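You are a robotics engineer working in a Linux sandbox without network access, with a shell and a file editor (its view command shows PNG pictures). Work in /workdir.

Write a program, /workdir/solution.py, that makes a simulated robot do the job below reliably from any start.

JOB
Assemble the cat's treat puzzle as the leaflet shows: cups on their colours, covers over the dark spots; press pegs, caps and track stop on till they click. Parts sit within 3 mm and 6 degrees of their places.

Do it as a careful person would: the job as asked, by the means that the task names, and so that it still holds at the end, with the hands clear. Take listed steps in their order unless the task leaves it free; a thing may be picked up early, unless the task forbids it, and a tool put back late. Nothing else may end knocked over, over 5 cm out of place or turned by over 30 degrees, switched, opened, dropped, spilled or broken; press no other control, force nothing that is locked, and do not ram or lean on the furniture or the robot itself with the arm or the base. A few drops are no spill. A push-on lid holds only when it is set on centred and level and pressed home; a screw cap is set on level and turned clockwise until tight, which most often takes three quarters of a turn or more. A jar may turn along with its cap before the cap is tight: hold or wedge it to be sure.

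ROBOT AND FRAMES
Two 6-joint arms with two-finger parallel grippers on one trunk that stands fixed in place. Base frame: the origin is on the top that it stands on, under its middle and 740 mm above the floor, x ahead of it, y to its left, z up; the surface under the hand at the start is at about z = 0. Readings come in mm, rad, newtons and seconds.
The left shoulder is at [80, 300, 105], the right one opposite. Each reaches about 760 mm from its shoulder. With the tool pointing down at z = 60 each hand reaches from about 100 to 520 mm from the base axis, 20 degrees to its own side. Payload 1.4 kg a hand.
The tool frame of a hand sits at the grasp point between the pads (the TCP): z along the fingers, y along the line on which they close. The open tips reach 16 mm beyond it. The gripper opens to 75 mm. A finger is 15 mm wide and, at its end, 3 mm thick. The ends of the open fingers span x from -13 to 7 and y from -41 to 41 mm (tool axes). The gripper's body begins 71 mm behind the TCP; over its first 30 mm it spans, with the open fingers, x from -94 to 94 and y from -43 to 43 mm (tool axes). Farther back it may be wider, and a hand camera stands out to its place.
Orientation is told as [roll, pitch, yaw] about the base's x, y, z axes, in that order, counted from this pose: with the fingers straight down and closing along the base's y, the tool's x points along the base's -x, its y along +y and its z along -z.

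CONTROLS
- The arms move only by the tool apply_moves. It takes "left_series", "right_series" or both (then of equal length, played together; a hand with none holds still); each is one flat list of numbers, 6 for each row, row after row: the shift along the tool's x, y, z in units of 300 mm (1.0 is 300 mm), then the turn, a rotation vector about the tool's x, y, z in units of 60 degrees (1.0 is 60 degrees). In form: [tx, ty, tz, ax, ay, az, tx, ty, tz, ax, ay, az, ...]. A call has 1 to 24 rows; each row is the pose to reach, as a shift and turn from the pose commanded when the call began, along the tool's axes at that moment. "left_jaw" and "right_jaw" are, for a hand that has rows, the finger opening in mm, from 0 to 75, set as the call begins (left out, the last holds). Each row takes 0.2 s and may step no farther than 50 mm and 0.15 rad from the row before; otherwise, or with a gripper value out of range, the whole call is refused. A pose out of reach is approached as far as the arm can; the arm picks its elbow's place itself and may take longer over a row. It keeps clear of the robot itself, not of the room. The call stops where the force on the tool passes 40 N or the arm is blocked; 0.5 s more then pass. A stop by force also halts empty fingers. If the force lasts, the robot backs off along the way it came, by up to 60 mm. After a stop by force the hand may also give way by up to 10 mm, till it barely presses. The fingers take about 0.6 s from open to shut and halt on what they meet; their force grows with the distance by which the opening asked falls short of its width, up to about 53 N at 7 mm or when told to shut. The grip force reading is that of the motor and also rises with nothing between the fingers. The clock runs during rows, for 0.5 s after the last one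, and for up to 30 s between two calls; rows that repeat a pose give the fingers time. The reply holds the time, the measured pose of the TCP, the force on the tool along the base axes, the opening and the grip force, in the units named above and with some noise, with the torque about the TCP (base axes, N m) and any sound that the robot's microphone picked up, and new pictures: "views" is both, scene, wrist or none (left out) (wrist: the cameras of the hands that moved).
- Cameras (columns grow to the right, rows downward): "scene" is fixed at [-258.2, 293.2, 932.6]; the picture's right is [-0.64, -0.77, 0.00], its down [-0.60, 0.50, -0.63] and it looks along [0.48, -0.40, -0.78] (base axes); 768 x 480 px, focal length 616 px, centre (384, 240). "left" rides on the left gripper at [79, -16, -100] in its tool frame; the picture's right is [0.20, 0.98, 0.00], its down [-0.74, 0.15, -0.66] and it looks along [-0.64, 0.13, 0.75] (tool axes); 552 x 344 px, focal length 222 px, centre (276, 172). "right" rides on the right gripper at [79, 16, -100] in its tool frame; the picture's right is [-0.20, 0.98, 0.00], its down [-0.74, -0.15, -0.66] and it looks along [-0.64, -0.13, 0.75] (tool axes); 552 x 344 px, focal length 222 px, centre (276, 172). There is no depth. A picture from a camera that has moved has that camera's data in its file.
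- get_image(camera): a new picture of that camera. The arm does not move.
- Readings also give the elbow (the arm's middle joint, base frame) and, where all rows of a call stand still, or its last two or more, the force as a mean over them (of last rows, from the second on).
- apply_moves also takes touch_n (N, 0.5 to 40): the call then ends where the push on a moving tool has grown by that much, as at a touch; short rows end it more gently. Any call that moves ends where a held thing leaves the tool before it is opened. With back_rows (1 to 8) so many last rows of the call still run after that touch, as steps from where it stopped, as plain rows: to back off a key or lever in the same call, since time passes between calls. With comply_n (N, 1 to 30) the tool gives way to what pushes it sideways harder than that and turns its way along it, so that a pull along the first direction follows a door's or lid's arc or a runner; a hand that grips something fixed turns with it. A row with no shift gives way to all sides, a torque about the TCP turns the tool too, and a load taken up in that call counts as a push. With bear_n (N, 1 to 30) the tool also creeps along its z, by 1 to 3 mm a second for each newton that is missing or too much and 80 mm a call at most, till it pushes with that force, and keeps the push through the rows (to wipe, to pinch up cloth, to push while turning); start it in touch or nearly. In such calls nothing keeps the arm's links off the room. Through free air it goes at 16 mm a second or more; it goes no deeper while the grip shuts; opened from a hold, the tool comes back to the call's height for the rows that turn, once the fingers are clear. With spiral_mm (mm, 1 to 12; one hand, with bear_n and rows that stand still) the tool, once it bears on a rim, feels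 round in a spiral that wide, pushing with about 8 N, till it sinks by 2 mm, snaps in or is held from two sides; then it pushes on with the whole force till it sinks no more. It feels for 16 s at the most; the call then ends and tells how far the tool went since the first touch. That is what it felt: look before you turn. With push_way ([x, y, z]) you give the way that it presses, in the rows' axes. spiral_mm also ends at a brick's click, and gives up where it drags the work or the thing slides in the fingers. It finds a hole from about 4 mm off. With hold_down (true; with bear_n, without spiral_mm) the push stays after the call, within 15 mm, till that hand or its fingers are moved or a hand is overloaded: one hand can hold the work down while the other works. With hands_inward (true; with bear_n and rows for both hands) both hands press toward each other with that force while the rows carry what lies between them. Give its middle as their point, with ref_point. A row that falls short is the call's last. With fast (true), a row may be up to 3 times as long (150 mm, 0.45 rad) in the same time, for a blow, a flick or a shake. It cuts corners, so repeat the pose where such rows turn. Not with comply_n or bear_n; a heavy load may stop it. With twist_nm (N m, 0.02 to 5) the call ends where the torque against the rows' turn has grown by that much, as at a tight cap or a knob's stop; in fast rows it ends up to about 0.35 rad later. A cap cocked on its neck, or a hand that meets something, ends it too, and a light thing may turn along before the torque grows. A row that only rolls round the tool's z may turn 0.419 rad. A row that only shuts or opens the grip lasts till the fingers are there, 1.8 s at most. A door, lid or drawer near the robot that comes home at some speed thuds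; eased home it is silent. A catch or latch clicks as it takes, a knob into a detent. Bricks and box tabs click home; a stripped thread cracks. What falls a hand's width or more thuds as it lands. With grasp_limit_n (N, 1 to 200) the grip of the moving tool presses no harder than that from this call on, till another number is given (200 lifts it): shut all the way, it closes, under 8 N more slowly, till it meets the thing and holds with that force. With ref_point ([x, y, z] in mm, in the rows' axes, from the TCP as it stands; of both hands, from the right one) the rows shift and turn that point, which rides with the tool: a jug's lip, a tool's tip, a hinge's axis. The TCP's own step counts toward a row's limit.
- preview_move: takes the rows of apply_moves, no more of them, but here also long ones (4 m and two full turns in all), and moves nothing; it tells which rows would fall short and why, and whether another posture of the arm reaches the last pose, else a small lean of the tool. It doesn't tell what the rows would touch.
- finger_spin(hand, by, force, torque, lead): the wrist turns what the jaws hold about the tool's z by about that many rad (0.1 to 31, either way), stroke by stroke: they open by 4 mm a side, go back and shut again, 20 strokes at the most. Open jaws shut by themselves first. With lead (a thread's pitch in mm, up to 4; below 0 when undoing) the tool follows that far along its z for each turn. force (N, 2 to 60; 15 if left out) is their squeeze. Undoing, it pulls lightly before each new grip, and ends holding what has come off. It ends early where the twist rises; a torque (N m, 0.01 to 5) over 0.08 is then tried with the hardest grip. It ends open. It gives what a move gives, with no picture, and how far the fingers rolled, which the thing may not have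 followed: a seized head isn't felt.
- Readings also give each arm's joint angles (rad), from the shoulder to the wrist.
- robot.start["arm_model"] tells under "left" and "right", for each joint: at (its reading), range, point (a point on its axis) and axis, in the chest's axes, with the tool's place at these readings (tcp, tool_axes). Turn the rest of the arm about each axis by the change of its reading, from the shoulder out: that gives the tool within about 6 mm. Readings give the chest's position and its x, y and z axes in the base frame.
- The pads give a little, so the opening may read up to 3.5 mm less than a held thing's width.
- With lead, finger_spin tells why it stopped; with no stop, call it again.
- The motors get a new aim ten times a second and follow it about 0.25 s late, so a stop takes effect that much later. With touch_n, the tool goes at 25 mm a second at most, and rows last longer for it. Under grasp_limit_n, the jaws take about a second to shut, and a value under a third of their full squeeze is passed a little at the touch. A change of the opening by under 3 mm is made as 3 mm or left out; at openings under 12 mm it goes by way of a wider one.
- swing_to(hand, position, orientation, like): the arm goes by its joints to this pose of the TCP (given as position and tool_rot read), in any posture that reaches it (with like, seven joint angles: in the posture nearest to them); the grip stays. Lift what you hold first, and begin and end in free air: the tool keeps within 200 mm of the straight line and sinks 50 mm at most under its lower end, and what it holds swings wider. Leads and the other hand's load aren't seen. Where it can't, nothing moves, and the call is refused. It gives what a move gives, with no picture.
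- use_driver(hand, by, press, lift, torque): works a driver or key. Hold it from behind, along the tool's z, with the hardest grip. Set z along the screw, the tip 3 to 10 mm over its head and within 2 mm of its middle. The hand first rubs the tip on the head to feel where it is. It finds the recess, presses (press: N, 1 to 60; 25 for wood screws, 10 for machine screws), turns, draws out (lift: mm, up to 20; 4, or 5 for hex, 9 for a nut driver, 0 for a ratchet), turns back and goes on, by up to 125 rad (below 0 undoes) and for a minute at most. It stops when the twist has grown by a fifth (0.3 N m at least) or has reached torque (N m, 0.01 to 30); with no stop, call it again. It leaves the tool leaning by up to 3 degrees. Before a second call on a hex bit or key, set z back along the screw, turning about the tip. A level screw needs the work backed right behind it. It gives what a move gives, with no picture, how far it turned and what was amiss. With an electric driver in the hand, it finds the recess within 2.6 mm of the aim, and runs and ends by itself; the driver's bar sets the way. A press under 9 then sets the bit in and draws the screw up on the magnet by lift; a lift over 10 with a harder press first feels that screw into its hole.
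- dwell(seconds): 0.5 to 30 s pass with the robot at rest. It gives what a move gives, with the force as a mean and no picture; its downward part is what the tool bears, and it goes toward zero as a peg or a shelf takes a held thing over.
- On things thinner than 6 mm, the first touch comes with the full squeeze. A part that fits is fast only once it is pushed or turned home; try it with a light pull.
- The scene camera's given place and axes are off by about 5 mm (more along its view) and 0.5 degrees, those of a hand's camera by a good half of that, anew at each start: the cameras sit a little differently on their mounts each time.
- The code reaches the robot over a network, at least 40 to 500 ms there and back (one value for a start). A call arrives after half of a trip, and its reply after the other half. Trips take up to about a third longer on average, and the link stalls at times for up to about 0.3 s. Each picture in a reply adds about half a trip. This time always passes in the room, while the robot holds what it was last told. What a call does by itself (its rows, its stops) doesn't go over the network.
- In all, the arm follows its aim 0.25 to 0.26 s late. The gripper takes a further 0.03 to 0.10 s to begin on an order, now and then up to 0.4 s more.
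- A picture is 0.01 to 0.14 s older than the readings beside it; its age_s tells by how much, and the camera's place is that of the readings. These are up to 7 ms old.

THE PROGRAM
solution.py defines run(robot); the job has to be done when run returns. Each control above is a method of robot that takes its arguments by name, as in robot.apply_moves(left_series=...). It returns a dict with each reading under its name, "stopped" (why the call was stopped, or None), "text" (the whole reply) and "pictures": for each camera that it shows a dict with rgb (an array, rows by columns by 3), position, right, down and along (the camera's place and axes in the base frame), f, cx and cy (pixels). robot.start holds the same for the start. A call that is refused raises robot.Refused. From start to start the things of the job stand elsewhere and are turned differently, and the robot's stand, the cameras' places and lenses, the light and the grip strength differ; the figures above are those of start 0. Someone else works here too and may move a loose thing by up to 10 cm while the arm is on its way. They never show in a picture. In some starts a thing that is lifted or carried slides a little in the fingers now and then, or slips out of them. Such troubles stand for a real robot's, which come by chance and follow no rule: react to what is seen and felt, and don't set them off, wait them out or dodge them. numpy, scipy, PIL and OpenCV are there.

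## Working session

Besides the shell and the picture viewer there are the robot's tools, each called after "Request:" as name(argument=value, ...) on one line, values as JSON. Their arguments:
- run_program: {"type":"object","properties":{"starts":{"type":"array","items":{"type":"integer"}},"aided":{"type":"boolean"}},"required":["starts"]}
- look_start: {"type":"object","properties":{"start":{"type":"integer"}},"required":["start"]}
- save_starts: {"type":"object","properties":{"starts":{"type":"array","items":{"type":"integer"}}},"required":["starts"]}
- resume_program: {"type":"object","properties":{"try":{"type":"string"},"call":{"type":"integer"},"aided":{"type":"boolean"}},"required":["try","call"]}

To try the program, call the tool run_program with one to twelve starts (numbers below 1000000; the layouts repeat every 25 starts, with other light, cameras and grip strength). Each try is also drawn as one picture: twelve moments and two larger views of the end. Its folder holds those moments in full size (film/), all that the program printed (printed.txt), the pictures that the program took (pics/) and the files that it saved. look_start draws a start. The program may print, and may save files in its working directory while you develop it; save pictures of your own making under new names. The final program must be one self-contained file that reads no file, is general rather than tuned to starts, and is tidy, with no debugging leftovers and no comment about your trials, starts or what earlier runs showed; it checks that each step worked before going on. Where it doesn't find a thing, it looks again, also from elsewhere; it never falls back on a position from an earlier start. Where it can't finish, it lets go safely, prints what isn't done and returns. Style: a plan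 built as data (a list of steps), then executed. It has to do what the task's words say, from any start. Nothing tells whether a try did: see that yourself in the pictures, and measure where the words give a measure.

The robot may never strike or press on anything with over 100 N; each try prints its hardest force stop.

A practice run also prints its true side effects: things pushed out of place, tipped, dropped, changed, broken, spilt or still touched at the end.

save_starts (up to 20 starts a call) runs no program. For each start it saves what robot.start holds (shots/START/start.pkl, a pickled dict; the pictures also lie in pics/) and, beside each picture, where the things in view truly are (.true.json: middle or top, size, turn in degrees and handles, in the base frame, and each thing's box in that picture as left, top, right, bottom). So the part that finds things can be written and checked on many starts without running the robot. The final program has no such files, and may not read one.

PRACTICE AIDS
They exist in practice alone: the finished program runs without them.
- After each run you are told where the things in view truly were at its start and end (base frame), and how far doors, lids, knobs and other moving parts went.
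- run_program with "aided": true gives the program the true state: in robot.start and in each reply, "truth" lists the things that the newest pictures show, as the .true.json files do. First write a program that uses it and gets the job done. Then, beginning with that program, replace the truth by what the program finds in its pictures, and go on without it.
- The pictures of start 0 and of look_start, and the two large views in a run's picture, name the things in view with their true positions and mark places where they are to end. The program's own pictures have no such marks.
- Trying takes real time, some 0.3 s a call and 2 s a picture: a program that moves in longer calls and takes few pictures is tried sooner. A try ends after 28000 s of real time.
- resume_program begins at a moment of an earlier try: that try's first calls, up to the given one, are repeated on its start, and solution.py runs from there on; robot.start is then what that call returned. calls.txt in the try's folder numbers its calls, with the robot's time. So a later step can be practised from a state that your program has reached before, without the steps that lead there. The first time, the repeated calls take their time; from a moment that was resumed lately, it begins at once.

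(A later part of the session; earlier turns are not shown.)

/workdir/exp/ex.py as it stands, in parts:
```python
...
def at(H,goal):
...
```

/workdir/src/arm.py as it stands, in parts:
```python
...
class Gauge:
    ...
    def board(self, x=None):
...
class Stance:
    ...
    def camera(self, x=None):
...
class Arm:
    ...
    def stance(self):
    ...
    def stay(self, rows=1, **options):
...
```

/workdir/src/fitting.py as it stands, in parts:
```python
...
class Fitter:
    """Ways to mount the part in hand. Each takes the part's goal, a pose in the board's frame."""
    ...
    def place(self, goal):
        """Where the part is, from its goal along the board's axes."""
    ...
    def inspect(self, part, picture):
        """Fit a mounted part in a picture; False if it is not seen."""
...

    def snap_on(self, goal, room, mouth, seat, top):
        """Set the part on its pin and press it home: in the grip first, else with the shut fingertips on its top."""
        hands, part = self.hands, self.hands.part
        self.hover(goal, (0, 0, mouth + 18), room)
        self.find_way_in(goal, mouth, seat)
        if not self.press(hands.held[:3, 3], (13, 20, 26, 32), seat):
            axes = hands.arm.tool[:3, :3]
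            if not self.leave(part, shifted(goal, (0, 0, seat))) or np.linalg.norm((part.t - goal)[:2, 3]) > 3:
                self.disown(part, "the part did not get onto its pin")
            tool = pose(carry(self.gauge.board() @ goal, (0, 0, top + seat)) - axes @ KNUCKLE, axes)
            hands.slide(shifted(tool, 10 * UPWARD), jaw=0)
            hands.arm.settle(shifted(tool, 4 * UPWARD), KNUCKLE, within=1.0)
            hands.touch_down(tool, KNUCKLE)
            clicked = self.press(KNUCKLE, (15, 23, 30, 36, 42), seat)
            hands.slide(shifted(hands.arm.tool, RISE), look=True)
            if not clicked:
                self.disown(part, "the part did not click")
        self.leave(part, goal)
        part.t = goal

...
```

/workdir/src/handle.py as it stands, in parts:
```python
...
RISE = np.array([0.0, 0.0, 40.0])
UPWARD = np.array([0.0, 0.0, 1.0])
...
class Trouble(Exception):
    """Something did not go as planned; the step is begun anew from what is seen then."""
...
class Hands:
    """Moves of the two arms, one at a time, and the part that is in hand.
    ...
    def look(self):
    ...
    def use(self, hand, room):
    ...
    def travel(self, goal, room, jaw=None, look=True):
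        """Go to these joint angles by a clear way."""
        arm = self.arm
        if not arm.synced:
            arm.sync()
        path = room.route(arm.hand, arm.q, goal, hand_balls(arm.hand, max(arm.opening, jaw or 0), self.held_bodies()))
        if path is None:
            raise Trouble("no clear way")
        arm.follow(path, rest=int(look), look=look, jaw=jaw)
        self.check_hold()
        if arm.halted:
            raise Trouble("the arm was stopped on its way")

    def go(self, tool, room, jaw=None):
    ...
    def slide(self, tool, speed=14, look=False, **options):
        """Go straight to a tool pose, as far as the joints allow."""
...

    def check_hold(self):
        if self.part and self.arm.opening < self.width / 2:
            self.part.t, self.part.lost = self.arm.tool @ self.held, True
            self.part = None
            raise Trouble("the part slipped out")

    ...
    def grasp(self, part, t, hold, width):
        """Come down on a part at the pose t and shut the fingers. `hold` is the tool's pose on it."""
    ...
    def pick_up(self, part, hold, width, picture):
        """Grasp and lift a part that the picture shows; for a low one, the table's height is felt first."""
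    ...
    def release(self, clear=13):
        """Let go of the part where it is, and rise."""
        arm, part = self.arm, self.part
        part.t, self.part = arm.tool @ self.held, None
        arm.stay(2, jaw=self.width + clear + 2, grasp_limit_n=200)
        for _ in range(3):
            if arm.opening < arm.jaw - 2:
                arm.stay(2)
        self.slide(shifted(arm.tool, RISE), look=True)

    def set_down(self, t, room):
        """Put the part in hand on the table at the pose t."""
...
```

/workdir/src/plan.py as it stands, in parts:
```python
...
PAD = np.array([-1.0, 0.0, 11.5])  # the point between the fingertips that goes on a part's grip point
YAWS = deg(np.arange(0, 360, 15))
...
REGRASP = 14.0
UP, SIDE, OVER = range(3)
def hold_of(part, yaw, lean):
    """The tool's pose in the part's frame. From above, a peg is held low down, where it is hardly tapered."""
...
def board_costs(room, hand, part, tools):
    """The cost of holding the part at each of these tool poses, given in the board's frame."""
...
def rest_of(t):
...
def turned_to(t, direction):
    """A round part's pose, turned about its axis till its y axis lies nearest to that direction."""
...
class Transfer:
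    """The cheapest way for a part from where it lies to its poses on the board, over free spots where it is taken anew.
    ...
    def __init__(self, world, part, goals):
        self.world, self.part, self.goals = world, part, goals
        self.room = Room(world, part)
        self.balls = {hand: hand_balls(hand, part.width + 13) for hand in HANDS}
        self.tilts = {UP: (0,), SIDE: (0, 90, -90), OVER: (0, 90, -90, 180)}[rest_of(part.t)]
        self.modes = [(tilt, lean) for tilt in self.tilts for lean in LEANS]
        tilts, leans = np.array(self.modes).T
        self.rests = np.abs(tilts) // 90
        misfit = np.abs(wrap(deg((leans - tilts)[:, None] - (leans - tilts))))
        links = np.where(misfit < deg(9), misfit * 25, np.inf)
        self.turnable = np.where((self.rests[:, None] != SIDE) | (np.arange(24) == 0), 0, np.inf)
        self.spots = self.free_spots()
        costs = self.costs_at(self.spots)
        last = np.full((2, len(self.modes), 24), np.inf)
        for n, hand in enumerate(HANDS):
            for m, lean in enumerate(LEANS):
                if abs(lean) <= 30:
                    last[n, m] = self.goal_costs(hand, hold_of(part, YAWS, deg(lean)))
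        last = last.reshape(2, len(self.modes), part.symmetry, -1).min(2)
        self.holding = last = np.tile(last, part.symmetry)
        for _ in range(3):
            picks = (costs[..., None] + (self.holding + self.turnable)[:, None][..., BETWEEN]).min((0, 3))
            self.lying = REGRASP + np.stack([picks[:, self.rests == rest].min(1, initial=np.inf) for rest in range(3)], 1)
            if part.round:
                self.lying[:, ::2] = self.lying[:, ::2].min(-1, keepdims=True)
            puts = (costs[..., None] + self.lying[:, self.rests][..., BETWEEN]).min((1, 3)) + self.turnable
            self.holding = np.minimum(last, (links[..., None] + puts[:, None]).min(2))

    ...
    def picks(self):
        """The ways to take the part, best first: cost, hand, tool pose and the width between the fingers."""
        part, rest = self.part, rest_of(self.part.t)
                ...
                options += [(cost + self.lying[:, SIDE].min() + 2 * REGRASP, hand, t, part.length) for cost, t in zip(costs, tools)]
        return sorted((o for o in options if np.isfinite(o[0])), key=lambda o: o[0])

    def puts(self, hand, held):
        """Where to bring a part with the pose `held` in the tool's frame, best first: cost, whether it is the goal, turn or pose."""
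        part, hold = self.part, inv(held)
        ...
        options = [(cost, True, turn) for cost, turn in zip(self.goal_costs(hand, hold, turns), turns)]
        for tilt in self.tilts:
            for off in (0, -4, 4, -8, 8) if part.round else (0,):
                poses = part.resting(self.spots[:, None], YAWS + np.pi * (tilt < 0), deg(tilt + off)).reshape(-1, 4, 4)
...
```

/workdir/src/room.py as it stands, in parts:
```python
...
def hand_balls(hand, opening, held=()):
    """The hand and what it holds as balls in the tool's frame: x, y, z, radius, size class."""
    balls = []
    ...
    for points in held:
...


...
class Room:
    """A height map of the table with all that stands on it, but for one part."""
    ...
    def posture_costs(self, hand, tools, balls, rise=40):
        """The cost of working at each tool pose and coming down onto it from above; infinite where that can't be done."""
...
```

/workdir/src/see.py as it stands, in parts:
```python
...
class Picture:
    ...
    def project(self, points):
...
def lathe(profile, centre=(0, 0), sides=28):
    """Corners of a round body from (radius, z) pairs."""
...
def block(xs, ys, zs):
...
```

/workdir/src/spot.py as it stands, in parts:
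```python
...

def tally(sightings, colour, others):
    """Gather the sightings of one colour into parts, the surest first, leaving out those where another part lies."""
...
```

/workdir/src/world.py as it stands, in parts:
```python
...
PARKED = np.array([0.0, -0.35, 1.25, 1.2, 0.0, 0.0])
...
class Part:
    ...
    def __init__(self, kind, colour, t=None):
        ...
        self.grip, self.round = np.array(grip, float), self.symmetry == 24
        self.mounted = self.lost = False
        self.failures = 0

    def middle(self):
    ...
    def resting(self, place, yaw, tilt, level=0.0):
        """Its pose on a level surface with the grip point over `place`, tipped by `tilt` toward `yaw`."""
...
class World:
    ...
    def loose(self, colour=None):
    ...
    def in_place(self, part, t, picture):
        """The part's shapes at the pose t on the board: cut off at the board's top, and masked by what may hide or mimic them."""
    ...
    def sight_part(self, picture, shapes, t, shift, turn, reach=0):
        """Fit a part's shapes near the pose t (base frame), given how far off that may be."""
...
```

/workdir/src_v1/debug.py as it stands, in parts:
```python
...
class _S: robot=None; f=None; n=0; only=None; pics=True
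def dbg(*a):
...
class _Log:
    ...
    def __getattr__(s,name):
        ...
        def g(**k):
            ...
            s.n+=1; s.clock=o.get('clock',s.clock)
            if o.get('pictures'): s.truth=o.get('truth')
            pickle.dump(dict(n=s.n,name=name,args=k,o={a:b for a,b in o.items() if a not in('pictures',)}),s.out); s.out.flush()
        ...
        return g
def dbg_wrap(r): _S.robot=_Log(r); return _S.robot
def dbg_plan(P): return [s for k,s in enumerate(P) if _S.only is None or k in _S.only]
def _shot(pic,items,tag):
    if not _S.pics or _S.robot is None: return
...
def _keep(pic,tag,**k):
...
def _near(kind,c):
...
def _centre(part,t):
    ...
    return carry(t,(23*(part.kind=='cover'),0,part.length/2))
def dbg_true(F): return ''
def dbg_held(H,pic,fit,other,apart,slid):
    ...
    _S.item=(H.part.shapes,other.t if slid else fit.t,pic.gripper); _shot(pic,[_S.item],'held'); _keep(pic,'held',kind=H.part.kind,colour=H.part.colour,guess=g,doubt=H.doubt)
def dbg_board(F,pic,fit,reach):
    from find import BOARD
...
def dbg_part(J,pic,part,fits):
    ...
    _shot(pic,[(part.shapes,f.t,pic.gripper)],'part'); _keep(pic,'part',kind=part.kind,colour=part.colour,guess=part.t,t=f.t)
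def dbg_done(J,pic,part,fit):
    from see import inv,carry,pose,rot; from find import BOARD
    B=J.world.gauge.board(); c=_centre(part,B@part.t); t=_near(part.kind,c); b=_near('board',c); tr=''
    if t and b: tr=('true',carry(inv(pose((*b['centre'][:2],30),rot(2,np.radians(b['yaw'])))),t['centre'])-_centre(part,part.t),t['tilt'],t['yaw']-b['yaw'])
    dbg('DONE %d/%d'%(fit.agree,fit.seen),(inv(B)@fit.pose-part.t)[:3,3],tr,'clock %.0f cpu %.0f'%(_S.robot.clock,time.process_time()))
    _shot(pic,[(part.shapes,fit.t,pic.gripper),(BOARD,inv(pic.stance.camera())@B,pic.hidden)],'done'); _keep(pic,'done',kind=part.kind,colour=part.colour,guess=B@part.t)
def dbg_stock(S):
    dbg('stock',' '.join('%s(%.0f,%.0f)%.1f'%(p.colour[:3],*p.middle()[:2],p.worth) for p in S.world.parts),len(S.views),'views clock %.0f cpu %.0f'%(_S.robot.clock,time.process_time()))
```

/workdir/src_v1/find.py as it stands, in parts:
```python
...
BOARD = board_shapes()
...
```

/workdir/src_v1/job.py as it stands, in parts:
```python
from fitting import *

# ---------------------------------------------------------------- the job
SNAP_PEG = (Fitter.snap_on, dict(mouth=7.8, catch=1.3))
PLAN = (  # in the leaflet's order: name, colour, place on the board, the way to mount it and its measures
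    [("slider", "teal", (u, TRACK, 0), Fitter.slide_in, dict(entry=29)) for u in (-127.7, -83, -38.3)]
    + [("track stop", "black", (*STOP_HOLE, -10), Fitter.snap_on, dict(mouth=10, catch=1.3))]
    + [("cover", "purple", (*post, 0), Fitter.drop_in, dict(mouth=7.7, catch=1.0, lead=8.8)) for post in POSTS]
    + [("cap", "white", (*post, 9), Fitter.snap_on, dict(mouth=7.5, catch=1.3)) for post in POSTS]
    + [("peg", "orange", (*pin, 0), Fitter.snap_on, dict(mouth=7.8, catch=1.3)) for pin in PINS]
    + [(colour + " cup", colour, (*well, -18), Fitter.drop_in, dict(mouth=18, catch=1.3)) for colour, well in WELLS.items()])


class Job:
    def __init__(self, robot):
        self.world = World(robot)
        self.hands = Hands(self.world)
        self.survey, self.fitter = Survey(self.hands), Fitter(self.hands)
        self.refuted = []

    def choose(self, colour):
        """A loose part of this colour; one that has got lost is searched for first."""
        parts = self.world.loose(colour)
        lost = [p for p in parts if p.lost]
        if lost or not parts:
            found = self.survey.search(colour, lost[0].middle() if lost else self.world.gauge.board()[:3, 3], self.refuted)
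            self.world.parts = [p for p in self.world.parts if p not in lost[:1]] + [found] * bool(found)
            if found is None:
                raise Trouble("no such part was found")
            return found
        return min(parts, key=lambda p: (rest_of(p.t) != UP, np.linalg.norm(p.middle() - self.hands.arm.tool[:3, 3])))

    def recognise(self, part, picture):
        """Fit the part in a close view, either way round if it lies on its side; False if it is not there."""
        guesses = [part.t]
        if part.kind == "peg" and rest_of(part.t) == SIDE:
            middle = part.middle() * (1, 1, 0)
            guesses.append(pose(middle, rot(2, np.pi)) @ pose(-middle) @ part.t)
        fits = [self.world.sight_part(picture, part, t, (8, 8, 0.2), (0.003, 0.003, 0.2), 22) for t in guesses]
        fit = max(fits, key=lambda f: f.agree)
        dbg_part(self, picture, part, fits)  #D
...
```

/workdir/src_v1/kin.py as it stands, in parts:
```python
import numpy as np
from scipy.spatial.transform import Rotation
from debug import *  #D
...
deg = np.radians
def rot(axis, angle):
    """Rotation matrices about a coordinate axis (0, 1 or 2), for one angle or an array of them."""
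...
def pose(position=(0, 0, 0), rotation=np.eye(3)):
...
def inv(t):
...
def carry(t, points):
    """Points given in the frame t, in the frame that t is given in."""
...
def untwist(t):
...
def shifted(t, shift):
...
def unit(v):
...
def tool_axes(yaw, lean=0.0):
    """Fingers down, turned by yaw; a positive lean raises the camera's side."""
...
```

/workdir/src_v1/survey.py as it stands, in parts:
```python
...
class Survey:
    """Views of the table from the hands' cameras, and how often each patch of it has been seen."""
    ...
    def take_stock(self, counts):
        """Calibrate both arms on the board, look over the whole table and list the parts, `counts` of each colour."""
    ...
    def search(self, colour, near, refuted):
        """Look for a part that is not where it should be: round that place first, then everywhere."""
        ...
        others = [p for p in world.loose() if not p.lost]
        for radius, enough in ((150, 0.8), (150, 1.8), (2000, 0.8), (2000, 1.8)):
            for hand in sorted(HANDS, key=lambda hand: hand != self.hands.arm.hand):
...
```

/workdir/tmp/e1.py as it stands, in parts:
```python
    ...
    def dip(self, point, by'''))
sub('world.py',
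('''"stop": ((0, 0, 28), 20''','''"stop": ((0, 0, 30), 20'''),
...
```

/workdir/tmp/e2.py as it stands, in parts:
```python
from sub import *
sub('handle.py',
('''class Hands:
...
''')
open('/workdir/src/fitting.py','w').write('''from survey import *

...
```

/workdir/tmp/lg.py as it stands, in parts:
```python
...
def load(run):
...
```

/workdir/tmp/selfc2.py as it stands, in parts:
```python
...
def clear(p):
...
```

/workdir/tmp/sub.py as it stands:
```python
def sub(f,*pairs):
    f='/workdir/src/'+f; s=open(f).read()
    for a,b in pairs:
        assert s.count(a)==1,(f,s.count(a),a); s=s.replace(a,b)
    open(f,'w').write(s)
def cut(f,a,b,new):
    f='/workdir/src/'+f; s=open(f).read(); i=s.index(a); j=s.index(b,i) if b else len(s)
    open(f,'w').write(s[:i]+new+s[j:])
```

```bash
cd /workdir/tmp; cat > e3.py <<'E'
from sub import *
sub('handle.py',
('''            self.part.t, self.part.lost = self.arm.tool @ self.held, True
            self.part = None
''','''            self.part.lost = not self.part.mounted
            self.let_go()
'''),
('''    def check_hold(self):
''','''    def let_go(self):
        if not self.part.mounted:
            self.part.t = self.arm.tool @ self.held
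        self.part = None

    def check_hold(self):
'''),
('''        arm, part = self.arm, self.part
        part.t, self.part = arm.tool @ self.held, None
''','''        arm = self.arm
        self.let_go()
'''))
sub('fitting.py',('def snap_on(self, goal, room, mouth, seat, top)','def snap_on(self, goal, room, mouth, seat)'),('top + seat','part.length + seat'))
sub('world.py',('''        self.mounted = self.lost = False
        self.failures = 0
''','''        self.mounted = self.lost = False
        self.goal, self.failures = None, 0
'''))
sub('plan.py',
('''        self.tilts = {UP: (0,), SIDE: (0, 90, -90), OVER: (0, 90, -90, 180)}[rest_of(part.t)]
''','''        self.tilts = {UP: (0,), SIDE: (0, 90, -90), OVER: (0, 90, -90, 180)}[max(rest_of(part.t), SIDE * (part.round and part.failures > 0))]
'''),
('''        return sorted((o for o in options if np.isfinite(o[0])), key=lambda o: o[0])

    def puts''','''        return [o for o in options if np.isfinite(o[0])]

    def puts'''),
('The ways to take the part, best first:','The ways to take the part:'),
("in the tool's frame, best first:","in the tool's frame:"))
cut('plan.py','        for tilt in self.tilts:\n            for off',None,'''        hanging = tool_axes(YAWS) @ held[:3, :3]
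        tips = carry(hold, block((-8, 7), (0,), (19,)))
        lowest = (np.r_[part.points, tips] @ hanging[0, 2]).min()
        ways = [(pose(np.c_[self.spots, np.full(len(self.spots), -lowest)][:, None] - hanging @ part.grip * (1, 1, 0), hanging), 6 * REGRASP)]
        ways += [(part.resting(self.spots[:, None], YAWS + np.pi * (tilt < 0), deg(tilt + off)), self.lying[:, abs(tilt) // 90].ravel() + abs(off) / 2)
                 for tilt in self.tilts for off in ((0, -4, 4, -8, 8) if part.round else (0,))]
        for poses, later in ways:
            poses = poses.reshape(-1, 4, 4)
            tools = poses @ hold
            costs = self.room.posture_costs(hand, tools, self.balls[hand]) + later
            costs += np.linalg.norm(tools[:, :2, 3] - self.world.arms[hand].tool[:2, 3], axis=1) / 250
            options += [(costs[k], False, poses[k]) for k in np.argsort(costs)[:6]]
        return [o for o in options if np.isfinite(o[0])]
''')
sub('survey.py',('((150, 0.8), (150, 1.8),','((220, 0.8), (220, 1.8),'))
open('/workdir/src/job.py','w').write('''from fitting import *

# ---------------------------------------------------------------- the job
PLAN = (  # in the leaflet's order: name, colour, place on the board, the way to mount it and its measures
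    [(f"slider {n + 1}", "teal", (u, TRACK, 0), Fitter.slide_in, dict(entry=29)) for n, u in enumerate((-127.6, -83, -38.4))]
    + [("track stop", "black", (*STOP_HOLE, -14), Fitter.snap_on, dict(mouth=14, seat=3.5))]
    + [(f"cover {n + 1}", "purple", (*post, 0), Fitter.drop_in, dict(mouth=7.7, lead=8.8)) for n, post in enumerate(POSTS)]
    + [(f"cap {n + 1}", "white", (*post, 9), Fitter.snap_on, dict(mouth=7.5, seat=2.5)) for n, post in enumerate(POSTS)]
    + [(f"peg {n + 1}", "orange", (*pin, 0), Fitter.snap_on, dict(mouth=7.8, seat=3.3)) for n, pin in enumerate(PINS)]
    + [(f"{colour} cup", colour, (*well, -14), Fitter.drop_in, dict(mouth=14)) for colour, well in WELLS.items()])


class Job:
    def __init__(self, robot):
        self.world = World(robot)
        self.hands = Hands(self.world)
        self.survey, self.fitter = Survey(self.hands), Fitter(self.hands)
        self.random = np.random.default_rng(0)
        self.refuted, self.chosen, self.retake = [], None, False

    def best(self, options, part):
        """The cheapest option; the more often the part has failed, the more the choice varies."""
        if not options:
            raise Trouble("there is no way to move the part")
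        return min(options, key=lambda o: o[0] + 2 * min(part.failures, 4) * self.random.random())

    def choose(self, colour):
        """A loose part of this colour; one that has got lost is searched for first."""
        parts = self.world.loose(colour)
        lost = [p for p in parts if p.lost]
        if lost or not parts:
            found = self.survey.search(colour, lost[0].middle() if lost else self.world.gauge.board()[:3, 3], self.refuted)
            self.world.parts = [p for p in self.world.parts if p not in lost[:1]] + [found] * bool(found)
            if found is None:
                raise Trouble("no such part was found")
            return found
        return min(parts, key=lambda p: (p.failures // 2, rest_of(p.t) != UP, np.linalg.norm(p.middle() - self.hands.arm.tool[:3, 3])))

    def recognise(self, part, picture):
        """Fit a loose part in a close view, and tell its ends apart: a peg's by its outline, the stop's by its hole."""
        guesses = [part.t]
        if part.kind == "peg" and rest_of(part.t) == SIDE:
            middle = part.middle() * (1, 1, 0)
            guesses.append(pose(middle, rot(2, np.pi)) @ pose(-middle) @ part.t)
        fits = [self.world.sight_part(picture, part.shapes, t, (8, 8, 0.2), (0.003, 0.003, 0.2), 22) for t in guesses]
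        fit = max(fits, key=lambda f: f.agree)
        dbg_part(self, picture, part, fits)  #D
        if fit.share < 0.45 or fit.agree < 20:
            self.refuted.append(part.middle())
            part.lost = True
            raise Trouble("the part is not where it was")
        part.t = turned_to(fit.pose, part.t[:3, 1]) if part.round and rest_of(part.t) != SIDE else fit.pose
        if part.kind == "stop" and wrong_way_round(picture, part, fit.t):
            part.t = part.t @ pose((0, 0, part.length), rot(1, np.pi))

    def take(self, part, transfer):
        """Look at the part from close by and, if it lies as was thought, pick it up in the way that suits its goal."""
        hands, room = self.hands, Room(self.world)
        cost, hand, tool, width = self.best([(o[0] + 1.5 * (o[1] != hands.arm.hand), *o[1:]) for o in transfer.picks()], part)
        hold = inv(part.t) @ tool
        dbg("take", hand, "cost %.1f" % cost, "lean %.0f" % np.degrees(np.arcsin(tool[2, 0])), part.middle(), rest_of(part.t))  #D
        hands.use(hand, room)
        hands.go(shifted(tool, RISE), room, width + 15)
        picture = hands.look()
        self.recognise(part, picture)
        shift, turn = np.linalg.norm(untwist(inv(tool) @ part.t @ hold).reshape(2, 3), axis=1)
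        if shift < 14 and turn < 0.25:
            if shift > 4 or turn > 0.1:
                hands.slide(shifted(part.t @ hold, RISE * 0.8))
            hands.pick_up(part, hold, width, picture)

    def fetch(self, part, goals):
        """Get a part into a hold from which it can be mounted, standing it up or handing it over by way of the table."""
        hands, transfer = self.hands, None
        for _ in range(16):
            if transfer is None or rest_of(part.t) not in transfer.rests:
                transfer = Transfer(self.world, part, goals)
            if not hands.part:
                self.retake = False
                self.take(part, transfer)
                continue
            _, final, t = self.best([o for o in transfer.puts(hands.arm.hand, hands.held) if not (o[1] and self.retake)], part)
            if final:
                return t, transfer.room
            hands.set_down(t, transfer.room)
        raise Trouble("no good hold was found")

    def mount(self, colour, place, way, measures):
        part = self.chosen = self.hands.part or self.choose(colour)
        goals = [pose(place)] + [pose((measures["entry"], *place[1:]))] if "entry" in measures else [pose(place)]
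        turn, room = self.fetch(part, goals)
        part.goal = goals[0] @ turn
        way(self.fitter, part.goal, room, **measures)
        self.refuted.clear()
        return part

    def straighten(self, part, just_seen):
        """See that a slider or a cover is at its goal; if it is not, take it by its knob and bring it there."""
        hands, fitter = self.hands, self.fitter
        holds = np.concatenate([hold_of(part, YAWS, deg(lean)) for lean in (-15, 0, 15)])

        def off():
            return np.linalg.norm((carry(part.t, part.grip) - carry(part.goal, part.grip))[:2]) > 1.7

        if just_seen and not off():
            return
        room = Room(self.world, part)
        costs = [np.maximum(*[board_costs(room, hand, part, t @ holds) for t in (part.t, part.goal)]) + 3 * (hand != hands.arm.hand) for hand in HANDS]
        _, hand, hold = self.best([(costs[n][k], HANDS[n], holds[k]) for n, k in np.argwhere(np.isfinite(costs))], part)
        hands.use(hand, room)
        hands.go(shifted(self.world.gauge.board() @ part.t @ hold, RISE), Room(self.world), part.width + 12)
        if not fitter.inspect(part, fitter.look()):
            raise Trouble("the part is not seen at its place")
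        if off():
            hands.grasp(part, self.world.gauge.board() @ part.t, hold, part.width)
            fitter.bias = np.zeros(3)
            (fitter.slide_along if part.kind == "slider" else fitter.swing)(part.goal)
        if off():
            raise Trouble("the part is still off its place")

    def recover(self):
        """Get the hand clear after a trouble."""
        hands = self.hands
        with suppress(Trouble):
            if hands.part and hands.part.mounted:
                return hands.release(9)
            if not hands.part:
                hands.arm.stay(2, jaw=max(hands.arm.opening, 25), grasp_limit_n=200)
            hands.slide(shifted(hands.arm.tool, UPWARD * np.clip(110 - hands.arm.tool[2, 3], 5, 45)), look=True)

    def do(self, name, colour, place, way, measures):
        """Mount the part of a step unless it is on the board, and see that it sits right; False if that keeps failing."""
        dbg_step(self, name)  #D
        for _ in range(12):
            there = [p for p in self.world.parts if p.mounted and np.allclose(p.goal[:3, 3], place) and p.colour == colour]
            self.chosen = there[0] if there else None
            try:
                part = self.chosen or self.mount(colour, place, way, measures)
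                if not part.round:
                    self.straighten(part, just_seen=not there)
                return True
            except Trouble as trouble:
                print(f"{name}: {trouble}")
                dbg("TROUBLE", trouble)  #D
                self.retake = self.retake or not isinstance(trouble, Shifted)
                if self.chosen:
                    self.chosen.failures += 1
                self.recover()
        return False

    def finish(self):
        """Set down what is still in hand, and get the hands clear."""
        hands = self.hands
        for _ in range(3):
            with suppress(Trouble):
                if hands.part:
                    transfer = Transfer(self.world, hands.part, [pose((*STOP_HOLE, 0))])
                    hands.set_down(self.best([o for o in transfer.puts(hands.arm.hand, hands.held) if not o[1]], hands.part)[2], transfer.room)
                return hands.travel(PARKED, Room(self.world), look=False)
            self.recover()


def run(robot):
    robot = dbg_wrap(robot)  #D
    job = Job(robot)
    colours = [step[1] for step in PLAN]
    left = list(PLAN)
    left = dbg_plan(left)  #D
    job, left = dbg_resume(job, left)  #D
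    try:
        if not job.world.parts:  #D
            job.survey.take_stock({colour: colours.count(colour) for colour in (*WELLS, "teal", "purple", "orange", "black", "white")})
        while left and job.do(*left[0]):
            left.pop(0)
        left = left or [step for step in dbg_plan(PLAN) if not job.do(*step)]
    except (Trouble, robot.Refused) as trouble:
        print(trouble)
    job.finish()
    print("not done: " + ", ".join(step[0] for step in left) if left else "the puzzle is assembled")
    dbg_end(job)  #D
''')
sub('kin.py',('import numpy as np\n','from contextlib import suppress\n\nimport numpy as np\n'))
sub('spot.py',('''def tally(''','''def wrong_way_round(picture, part, seen_at):
    """Whether the end of a round part that faces the camera belies its pose: its lower end has a dark hole, its upper end none."""
    for z, outward in ((0, -1), (part.length, 1)):
        middle, rim = [picture.project(carry(seen_at, lathe([(r, z) for r in radii], sides=16))) for radii in ((1, 2, 2.8), (6.3, 7))]
        if -outward * unit(carry(seen_at, (0, 0, z))) @ seen_at[:3, 2] > 0.45 and picture.at(picture.gripper, rim).mean() < 0.3:
            ratio = np.median(picture.at(picture.soft, middle).sum(1)) / np.median(picture.at(picture.soft, rim).sum(1) + 1e-3)
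            dbg("end", z, "ratio %.2f" % ratio)  #D
            return ratio > 0.75 if z == 0 else ratio < 0.45
    return False


def tally('''))
cut('debug.py','def dbg_true','def dbg_board','''def _board():
    from kin import pose,rot
    b=_near('board',0); _S.B=pose((*b['centre'][:2],30),rot(2,np.radians(b['yaw']))) if b else getattr(_S,'B',None); return _S.B
def _true(part,c,goal):
    from kin import carry,inv
    t=_near(part.kind,c); B=_board()
    return 'true %s t%s'%(carry(inv(B),t['centre'])-_centre(part,goal),t['tilt'])+(' y%.0f'%((t['yaw']-np.degrees(np.arctan2(B[1,0],B[0,0]))+90)%180-90) if not part.round else '') if t and B is not None else ''
def dbg_true(F):
    H=F.hands
    return _true(H.part,_centre(H.part,H.arm.tool@H.held),H.part.goal) if H.part and _S.robot.truth else ''
def dbg_held(H,pic,shapes,near,fit):
    from see import untwist,inv,carry
    from plan import PAD
    eye=inv(H.gauge.mount(H.arm.hand)); g=eye@H.taken; m=inv(eye)@fit.t@inv(H.taken)
    dbg('held %d/%d'%(near.agree,near.seen),carry(m,PAD)-PAD,np.degrees(untwist(m)[3:]),'SLID %d/%d'%(fit.agree,fit.seen) if fit is not near else '')
    _S.item=(shapes,fit.t,pic.gripper); _shot(pic,[_S.item],'held'); _keep(pic,'held',kind=H.part.kind,colour=H.part.colour,guess=g,doubt=0)
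def dbg_step(J,name):
    dbg('=====',name,'clock %.0f cpu %.0f'%(_S.robot.clock,time.process_time()))
    os.makedirs('s',exist_ok=True)
    class P(pickle.Pickler):
        def persistent_id(s,o): return 'robot' if o is _S.robot else 'start' if o is _S.robot.start else None
    f='s/%04d.pkl'%_S.robot.n
    if not os.path.exists(f):
        with open(f,'wb') as o: P(o).dump((J,name,{k:v for k,v in _S.robot.start.items()}))
def dbg_resume(J,left):
    if not getattr(_S,'resume',None): return J,left
    class U(pickle.Unpickler):
        def persistent_load(s,k): return _S.robot if k=='robot' else _S.robot.start
    J,name,start=U(open(_S.resume,'rb')).load(); _S.robot.start=start; _S.robot.n=int(_S.resume[-8:-4])
    return J,left[[s[0] for s in left].index(name):]
def dbg_end(J): dbg('END clock %.0f cpu %.0f'%(_S.robot.clock,time.process_time()))
''')
cut('debug.py','def dbg_done','def dbg_stock','''def dbg_done(J,pic,part,fit):
    from see import inv,carry; from find import BOARD
    B=J.world.gauge.board()
    dbg('DONE %d/%d'%(fit.agree,fit.seen),carry(inv(B)@fit.pose,part.grip)-carry(part.goal,part.grip),_true(part,_centre(part,B@part.t),part.goal) if _S.robot.truth else '')
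    _shot(pic,[(J.world.in_place(part,part.t,pic),fit.t,pic.gripper),(BOARD,inv(pic.stance.camera())@B,pic.hidden)],'done'); _keep(pic,'done',kind=part.kind,colour=part.colour,guess=B@part.t)
''')
sub('debug.py',("if o.get('pictures'): s.truth=o.get('truth')","s.truth=o.get('truth') or s.truth"),("def dbg_wrap(r): _S.robot=_Log(r); return _S.robot","def dbg_wrap(r):\n    if getattr(_S,'resume',None): r.start=dict(r.start,pictures=pickle.load(open('/workdir/shots/0/start.pkl','rb'))['pictures'])\n    _S.robot=_Log(r); return _S.robot"))
E
python e3.py; cd ../src; python -c "import job"; python -m pyflakes *.py 2>/dev/null | grep -v "may be undefined\|unable to detect" | head; head -5 ../runs/019_start1/calls.txt | cut -c1-200; tail -2 ../runs/019_start1/calls.txt | cut -c1-200; tail -1 ../runs/019_start1/dbg.txt; cat ../tmp/fake.py | head -50
```

```text
1 2.5 s swing_to
2 6.1 s apply_moves
3 7.2 s swing_to
4 10.0 s apply_moves
5 13.5 s apply_moves
747 1542.0 s apply_moves
748 1545.8 s apply_moves
745 TROUBLE no such part was found
# kinematic stand-in for the robot: checks code paths without the simulator
import sys,pickle; sys.path.insert(0,'/workdir/exp')
from ex import *
```

```bash
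cd /workdir/tmp; python - <<'E'
from sub import *
sub('debug.py',("""    if getattr(_S,'resume',None): r.start=dict(r.start,pictures=pickle.load(open('/workdir/shots/0/start.pkl','rb'))['pictures'])
    _S.robot=_Log(r); return _S.robot""","""    _S.robot=_Log(r)
    if getattr(_S,'resume',None): _S.robot.start=pickle.load(open('/workdir/shots/0/start.pkl','rb'))
    return _S.robot"""))
sub('job.py',("        for _ in range(12):\n            there","        for _ in range(ATTEMPTS):\n            there"),("\n\nclass Job:","ATTEMPTS = 12\n\n\nclass Job:"))
E
cat > /workdir/solution.py <<'E'
import sys; sys.path.insert(0,'/workdir/src')
import debug, job
job.ATTEMPTS=5
_do=job.Job.do; _bad=set()
def do(self,*s):
    if s[0] not in _bad and not _do(self,*s):
        _bad.add(s[0]); debug.dbg('GAVE UP',s[0]); self.finish()
    return True
job.Job.do=do
debug._S.only=[0,3,4,6,8,9,15]
run=job.run
E
cd ../src; sed -n 8,16p job.py; python -c "import job"
```

```text
    + [(f"cap {n + 1}", "white", (*post, 9), Fitter.snap_on, dict(mouth=7.5, seat=2.5)) for n, post in enumerate(POSTS)]
    + [(f"peg {n + 1}", "orange", (*pin, 0), Fitter.snap_on, dict(mouth=7.8, seat=3.3)) for n, pin in enumerate(PINS)]
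    + [(f"{colour} cup", colour, (*well, -14), Fitter.drop_in, dict(mouth=14)) for colour, well in WELLS.items()])
ATTEMPTS = 12


class Job:
    def __init__(self, robot):
        self.world = World(robot)
```

Request:
run_program(starts=[1,7,2,3], aided=true)

```text
start 1: the program ran to its end; ended at 646 s after 289 calls; force stops 0; side effects: none; picture: runs/020_start1/film.png
truly, at the start (base frame, mm): puzzle board middle [325.0, 0.0, 23.0], turned -90.0 degrees; red treat cup middle [306.0, 478.0, 22.0], turned -130.0 degrees; yellow treat cup middle [496.0, 470.0, 22.0], turned -162.0 degrees; green treat cup middle [246.0, 364.0, 22.0], turned 15.0 degrees; blue treat cup middle [74.0, 108.0, 22.0], turned 90.0 degrees; teal slider middle [160.0, 114.0, 16.0], turned 89.0 degrees; teal slider middle [344.0, -317.0, 16.0], turned -108.0 degrees; teal slider middle [437.0, -446.0, 16.0], turned 18.0 degrees; swivel cover middle [557.0, 205.0, 13.0], turned 88.0 degrees; swivel cover middle [217.0, 251.0, 13.0], turned 151.0 degrees; track stop middle [447.0, -231.0, 10.0], turned -58.0 degrees; pivot cap middle [399.0, 435.0, 9.0], turned -130.0 degrees; pivot cap middle [609.0, 297.0, 9.0], turned 67.0 degrees; orange peg middle [188.0, -27.0, 8.0], turned -168.0 degrees; orange peg middle [206.0, -276.0, 8.0], turned -75.0 degrees; orange peg middle [466.0, -343.0, 8.0], turned 9.0 degrees
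truly, at the end (base frame, mm): puzzle board middle [325.0, 0.0, 23.0], turned -90.0 degrees; red treat cup middle [389.0, 146.0, 38.0], turned 141.0 degrees; yellow treat cup middle [496.0, 470.0, 22.0], turned -162.0 degrees; green treat cup middle [246.0, 364.0, 22.0], turned 15.0 degrees; blue treat cup middle [74.0, 108.0, 22.0], turned 90.0 degrees; teal slider middle [262.0, 128.0, 46.0], turned -90.0 degrees; teal slider middle [344.0, -317.0, 16.0], turned -108.0 degrees; teal slider middle [437.0, -446.0, 16.0], turned 18.0 degrees; swivel cover middle [557.0, 205.0, 13.0], turned 88.0 degrees; swivel cover middle [324.0, 127.0, 43.0], turned -90.0 degrees; pivot cap middle [325.0, 150.0, 48.0], turned -129.0 degrees; pivot cap middle [609.0, 297.0, 9.0], turned 67.0 degrees; orange peg middle [206.0, -276.0, 8.0], turned -75.0 degrees; orange peg middle [466.0, -343.0, 8.0], turned 9.0 degrees; orange peg middle [378.0, -158.0, 49.0], turned -56.0 degrees; orange peg middle [148.0, -396.0, 8.0], turned -41.0 degrees
slider: the part has shifted in the fingers
cap 1: the part is not where it was
the puzzle is assembled

start 7: the program ran to its end; ended at 1768 s after 855 calls; force stops 0; side effects: none; picture: runs/020_start7/film.png
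truly, at the start (base frame, mm): puzzle board middle [237.0, -55.0, 23.0], turned 93.0 degrees; red treat cup middle [199.0, 471.0, 22.0], turned 47.0 degrees; yellow treat cup middle [378.0, 411.0, 22.0], turned 178.0 degrees; green treat cup middle [310.0, 257.0, 22.0], turned -122.0 degrees; blue treat cup middle [284.0, 343.0, 22.0], turned -37.0 degrees; teal slider middle [507.0, -441.0, 16.0], turned 53.0 degrees; teal slider middle [291.0, -321.0, 16.0], turned -114.0 degrees; teal slider middle [436.0, -398.0, 16.0], turned -106.0 degrees; swivel cover middle [491.0, 202.0, 13.0], turned -60.0 degrees; swivel cover middle [408.0, 317.0, 13.0], turned -93.0 degrees; track stop middle [186.0, -297.0, 10.0], turned -39.0 degrees; pivot cap middle [203.0, 332.0, 9.0], turned -16.0 degrees; pivot cap middle [204.0, 169.0, 9.0], turned -105.0 degrees; orange peg middle [494.0, -120.0, 8.0], turned -95.0 degrees; orange peg middle [362.0, -446.0, 8.0], turned 98.0 degrees; orange peg middle [359.0, -298.0, 8.0], turned 28.0 degrees
truly, at the end (base frame, mm): puzzle board middle [237.0, -55.0, 23.0], turned 93.0 degrees; red treat cup middle [181.0, -204.0, 38.0], turned 139.0 degrees; yellow treat cup middle [378.0, 411.0, 22.0], turned 178.0 degrees; green treat cup middle [310.0, 257.0, 22.0], turned -122.0 degrees; blue treat cup middle [284.0, 343.0, 22.0], turned -37.0 degrees; teal slider middle [507.0, -441.0, 16.0], turned 53.0 degrees; teal slider middle [306.0, -179.0, 46.0], turned -87.0 degrees; teal slider middle [436.0, -398.0, 16.0], turned -106.0 degrees; swivel cover middle [243.0, -182.0, 43.0], turned 93.0 degrees; swivel cover middle [408.0, 317.0, 13.0], turned -93.0 degrees; pivot cap middle [203.0, 332.0, 9.0], turned -16.0 degrees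; pivot cap middle [244.0, -204.0, 49.0], turned 137.0 degrees; orange peg middle [494.0, -120.0, 8.0], turned -95.0 degrees; orange peg middle [362.0, -446.0, 8.0], turned 98.0 degrees; orange peg middle [296.0, -452.0, 8.0], turned 44.0 degrees; orange peg middle [177.0, 102.0, 49.0], turned 155.0 degrees
cap 1: the part has shifted in the fingers
cap 1: the board is not in sight
peg 1: the part slipped out
peg 1: the part found no way in
peg 1: the part found no way in
peg 1: the part found no way in
peg 1: the part found no way in
peg 2: the part found no way in
peg 2: the part found no way in
peg 2: the part found no way in
peg 2: the part found no way in
slider 1: the part is not seen at its place
slider: the board is not in sight
slider 1: the part is still off its place
the puzzle is assembled

start 2: the program ran to its end; ended at 1586 s after 832 calls; force stops 0; side effects: none; picture: runs/020_start2/film.png
truly, at the start (base frame, mm): puzzle board middle [229.0, 298.0, 23.0], turned -91.0 degrees; red treat cup middle [88.0, 526.0, 22.0], turned -35.0 degrees; yellow treat cup middle [280.0, 805.0, 22.0], turned 69.0 degrees; green treat cup middle [335.0, 541.0, 22.0], turned 3.0 degrees; blue treat cup middle [138.0, 718.0, 22.0], turned 88.0 degrees; teal slider middle [173.0, -72.0, 16.0], turned -44.0 degrees; teal slider middle [391.0, 109.0, 16.0], turned -75.0 degrees; teal slider middle [411.0, -100.0, 16.0], turned 11.0 degrees; swivel cover middle [367.0, 616.0, 13.0], turned -172.0 degrees; swivel cover middle [432.0, 537.0, 13.0], turned -60.0 degrees; track stop middle [295.0, 10.0, 10.0], turned -59.0 degrees; pivot cap middle [287.0, 729.0, 9.0], turned -173.0 degrees; pivot cap middle [237.0, 689.0, 9.0], turned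 18.0 degrees; orange peg middle [389.0, 29.0, 8.0], turned -85.0 degrees; orange peg middle [263.0, 76.0, 8.0], turned 49.0 degrees; orange peg middle [223.0, 20.0, 8.0], turned 46.0 degrees
truly, at the end (base frame, mm): puzzle board middle [228.0, 300.0, 23.0], turned -91.0 degrees; red treat cup middle [294.0, 446.0, 38.0], turned -28.0 degrees; green treat cup middle [335.0, 541.0, 22.0], turned 3.0 degrees; teal slider middle [167.0, 427.0, 46.0], turned -91.0 degrees; swivel cover middle [367.0, 616.0, 13.0], turned -172.0 degrees; swivel cover middle [230.0, 427.0, 43.0], turned -90.0 degrees; track stop middle [399.0, 320.0, 21.0], turned -166.0 degrees; pivot cap middle [287.0, 729.0, 9.0], turned -173.0 degrees; pivot cap middle [231.0, 450.0, 48.0], turned -47.0 degrees; orange peg middle [301.0, 41.0, 19.0], turned 82.0 degrees; orange peg middle [223.0, 20.0, 8.0], turned 46.0 degrees; orange peg middle [159.0, 46.0, 8.0], turned 53.0 degrees; orange peg middle [495.0, 22.0, 8.0], turned -36.0 degrees; orange peg middle [258.0, 178.0, 49.0], turned -64.0 degrees; orange peg middle [203.0, -185.0, 8.0], turned 157.0 degrees
slider 1: the part is still off its place
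slider: the part has shifted in the fingers
slider 1: the part is still off its place
slider: the part has shifted in the fingers
slider 1: the part is still off its place
slider: the part has shifted in the fingers
slider 1: the part is still off its place
slider 1: the part is still off its place
track stop: the part did not click
track stop: the part found no way in
track stop: the part has shifted in the fingers
track stop: the part has shifted in the fingers
track stop: the part has shifted in the fingers
peg 1: the part found no way in
peg 1: the part found no way in
peg 2: the part slipped out
peg 2: the part slipped out
peg 2: the part found no way in
peg 2: the part found no way in
peg 2: the part found no way in
red cup: the part has shifted in the fingers
the puzzle is assembled

start 3: the program ran to its end; ended at 1867 s after 957 calls; force stops 0; side effects: none; picture: runs/020_start3/film.png
truly, at the start (base frame, mm): puzzle board middle [311.0, 198.0, 23.0], turned -91.0 degrees; red treat cup middle [635.0, 428.0, 22.0], turned 63.0 degrees; yellow treat cup middle [435.0, 611.0, 22.0], turned 20.0 degrees; green treat cup middle [300.0, 501.0, 22.0], turned -60.0 degrees; blue treat cup middle [457.0, 273.0, 22.0], turned -173.0 degrees; teal slider middle [483.0, 99.0, 16.0], turned 134.0 degrees; teal slider middle [411.0, -163.0, 16.0], turned -179.0 degrees; teal slider middle [279.0, -104.0, 16.0], turned -10.0 degrees; swivel cover middle [368.0, 720.0, 13.0], turned 89.0 degrees; swivel cover middle [146.0, 458.0, 13.0], turned -121.0 degrees; track stop middle [231.0, -270.0, 10.0], turned -68.0 degrees; pivot cap middle [352.0, 438.0, 9.0], turned -104.0 degrees; pivot cap middle [269.0, 561.0, 9.0], turned 64.0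 degrees; orange peg middle [539.0, -141.0, 8.0], turned 24.0 degrees; orange peg middle [539.0, -236.0, 8.0], turned -156.0 degrees; orange peg middle [451.0, -73.0, 8.0], turned -133.0 degrees
truly, at the end (base frame, mm): puzzle board middle [314.0, 213.0, 23.0], turned -94.0 degrees; red treat cup middle [388.0, 355.0, 38.0], turned -13.0 degrees; yellow treat cup middle [435.0, 611.0, 22.0], turned 20.0 degrees; green treat cup middle [300.0, 501.0, 22.0], turned -60.0 degrees; blue treat cup middle [457.0, 273.0, 22.0], turned -173.0 degrees; teal slider middle [259.0, 344.0, 46.0], turned 86.0 degrees; teal slider middle [411.0, -163.0, 16.0], turned -179.0 degrees; teal slider middle [277.0, -105.0, 16.0], turned -9.0 degrees; swivel cover middle [368.0, 720.0, 13.0], turned 89.0 degrees; swivel cover middle [323.0, 340.0, 43.0], turned -94.0 degrees; track stop middle [249.0, 207.0, 37.0], turned -170.0 degrees; pivot cap middle [535.0, 415.0, 11.0], turned -23.0 degrees; pivot cap middle [325.0, 363.0, 48.0], turned -107.0 degrees; orange peg middle [539.0, -141.0, 8.0], turned 24.0 degrees; orange peg middle [539.0, -236.0, 8.0], turned -156.0 degrees; orange peg middle [451.0, -73.0, 8.0], turned -133.0 degrees
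slider 1: the part is not seen at its place
cap 1: the part has shifted in the fingers
cap 1: the part found no way in
cap 1: the part has shifted in the fingers
cap 1: the fingers did not close on the part
peg 1: the part found no way in
peg 1: the part found no way in
peg 1: the part found no way in
peg 1: the part found no way in
peg 1: the part found no way in
peg 2: the part is not where it was
peg 2: the part found no way in
peg 2: the part found no way in
peg 2: the part found no way in
peg 2: the part found no way in
slider 1: the part is not seen at its place
the puzzle is assembled
```

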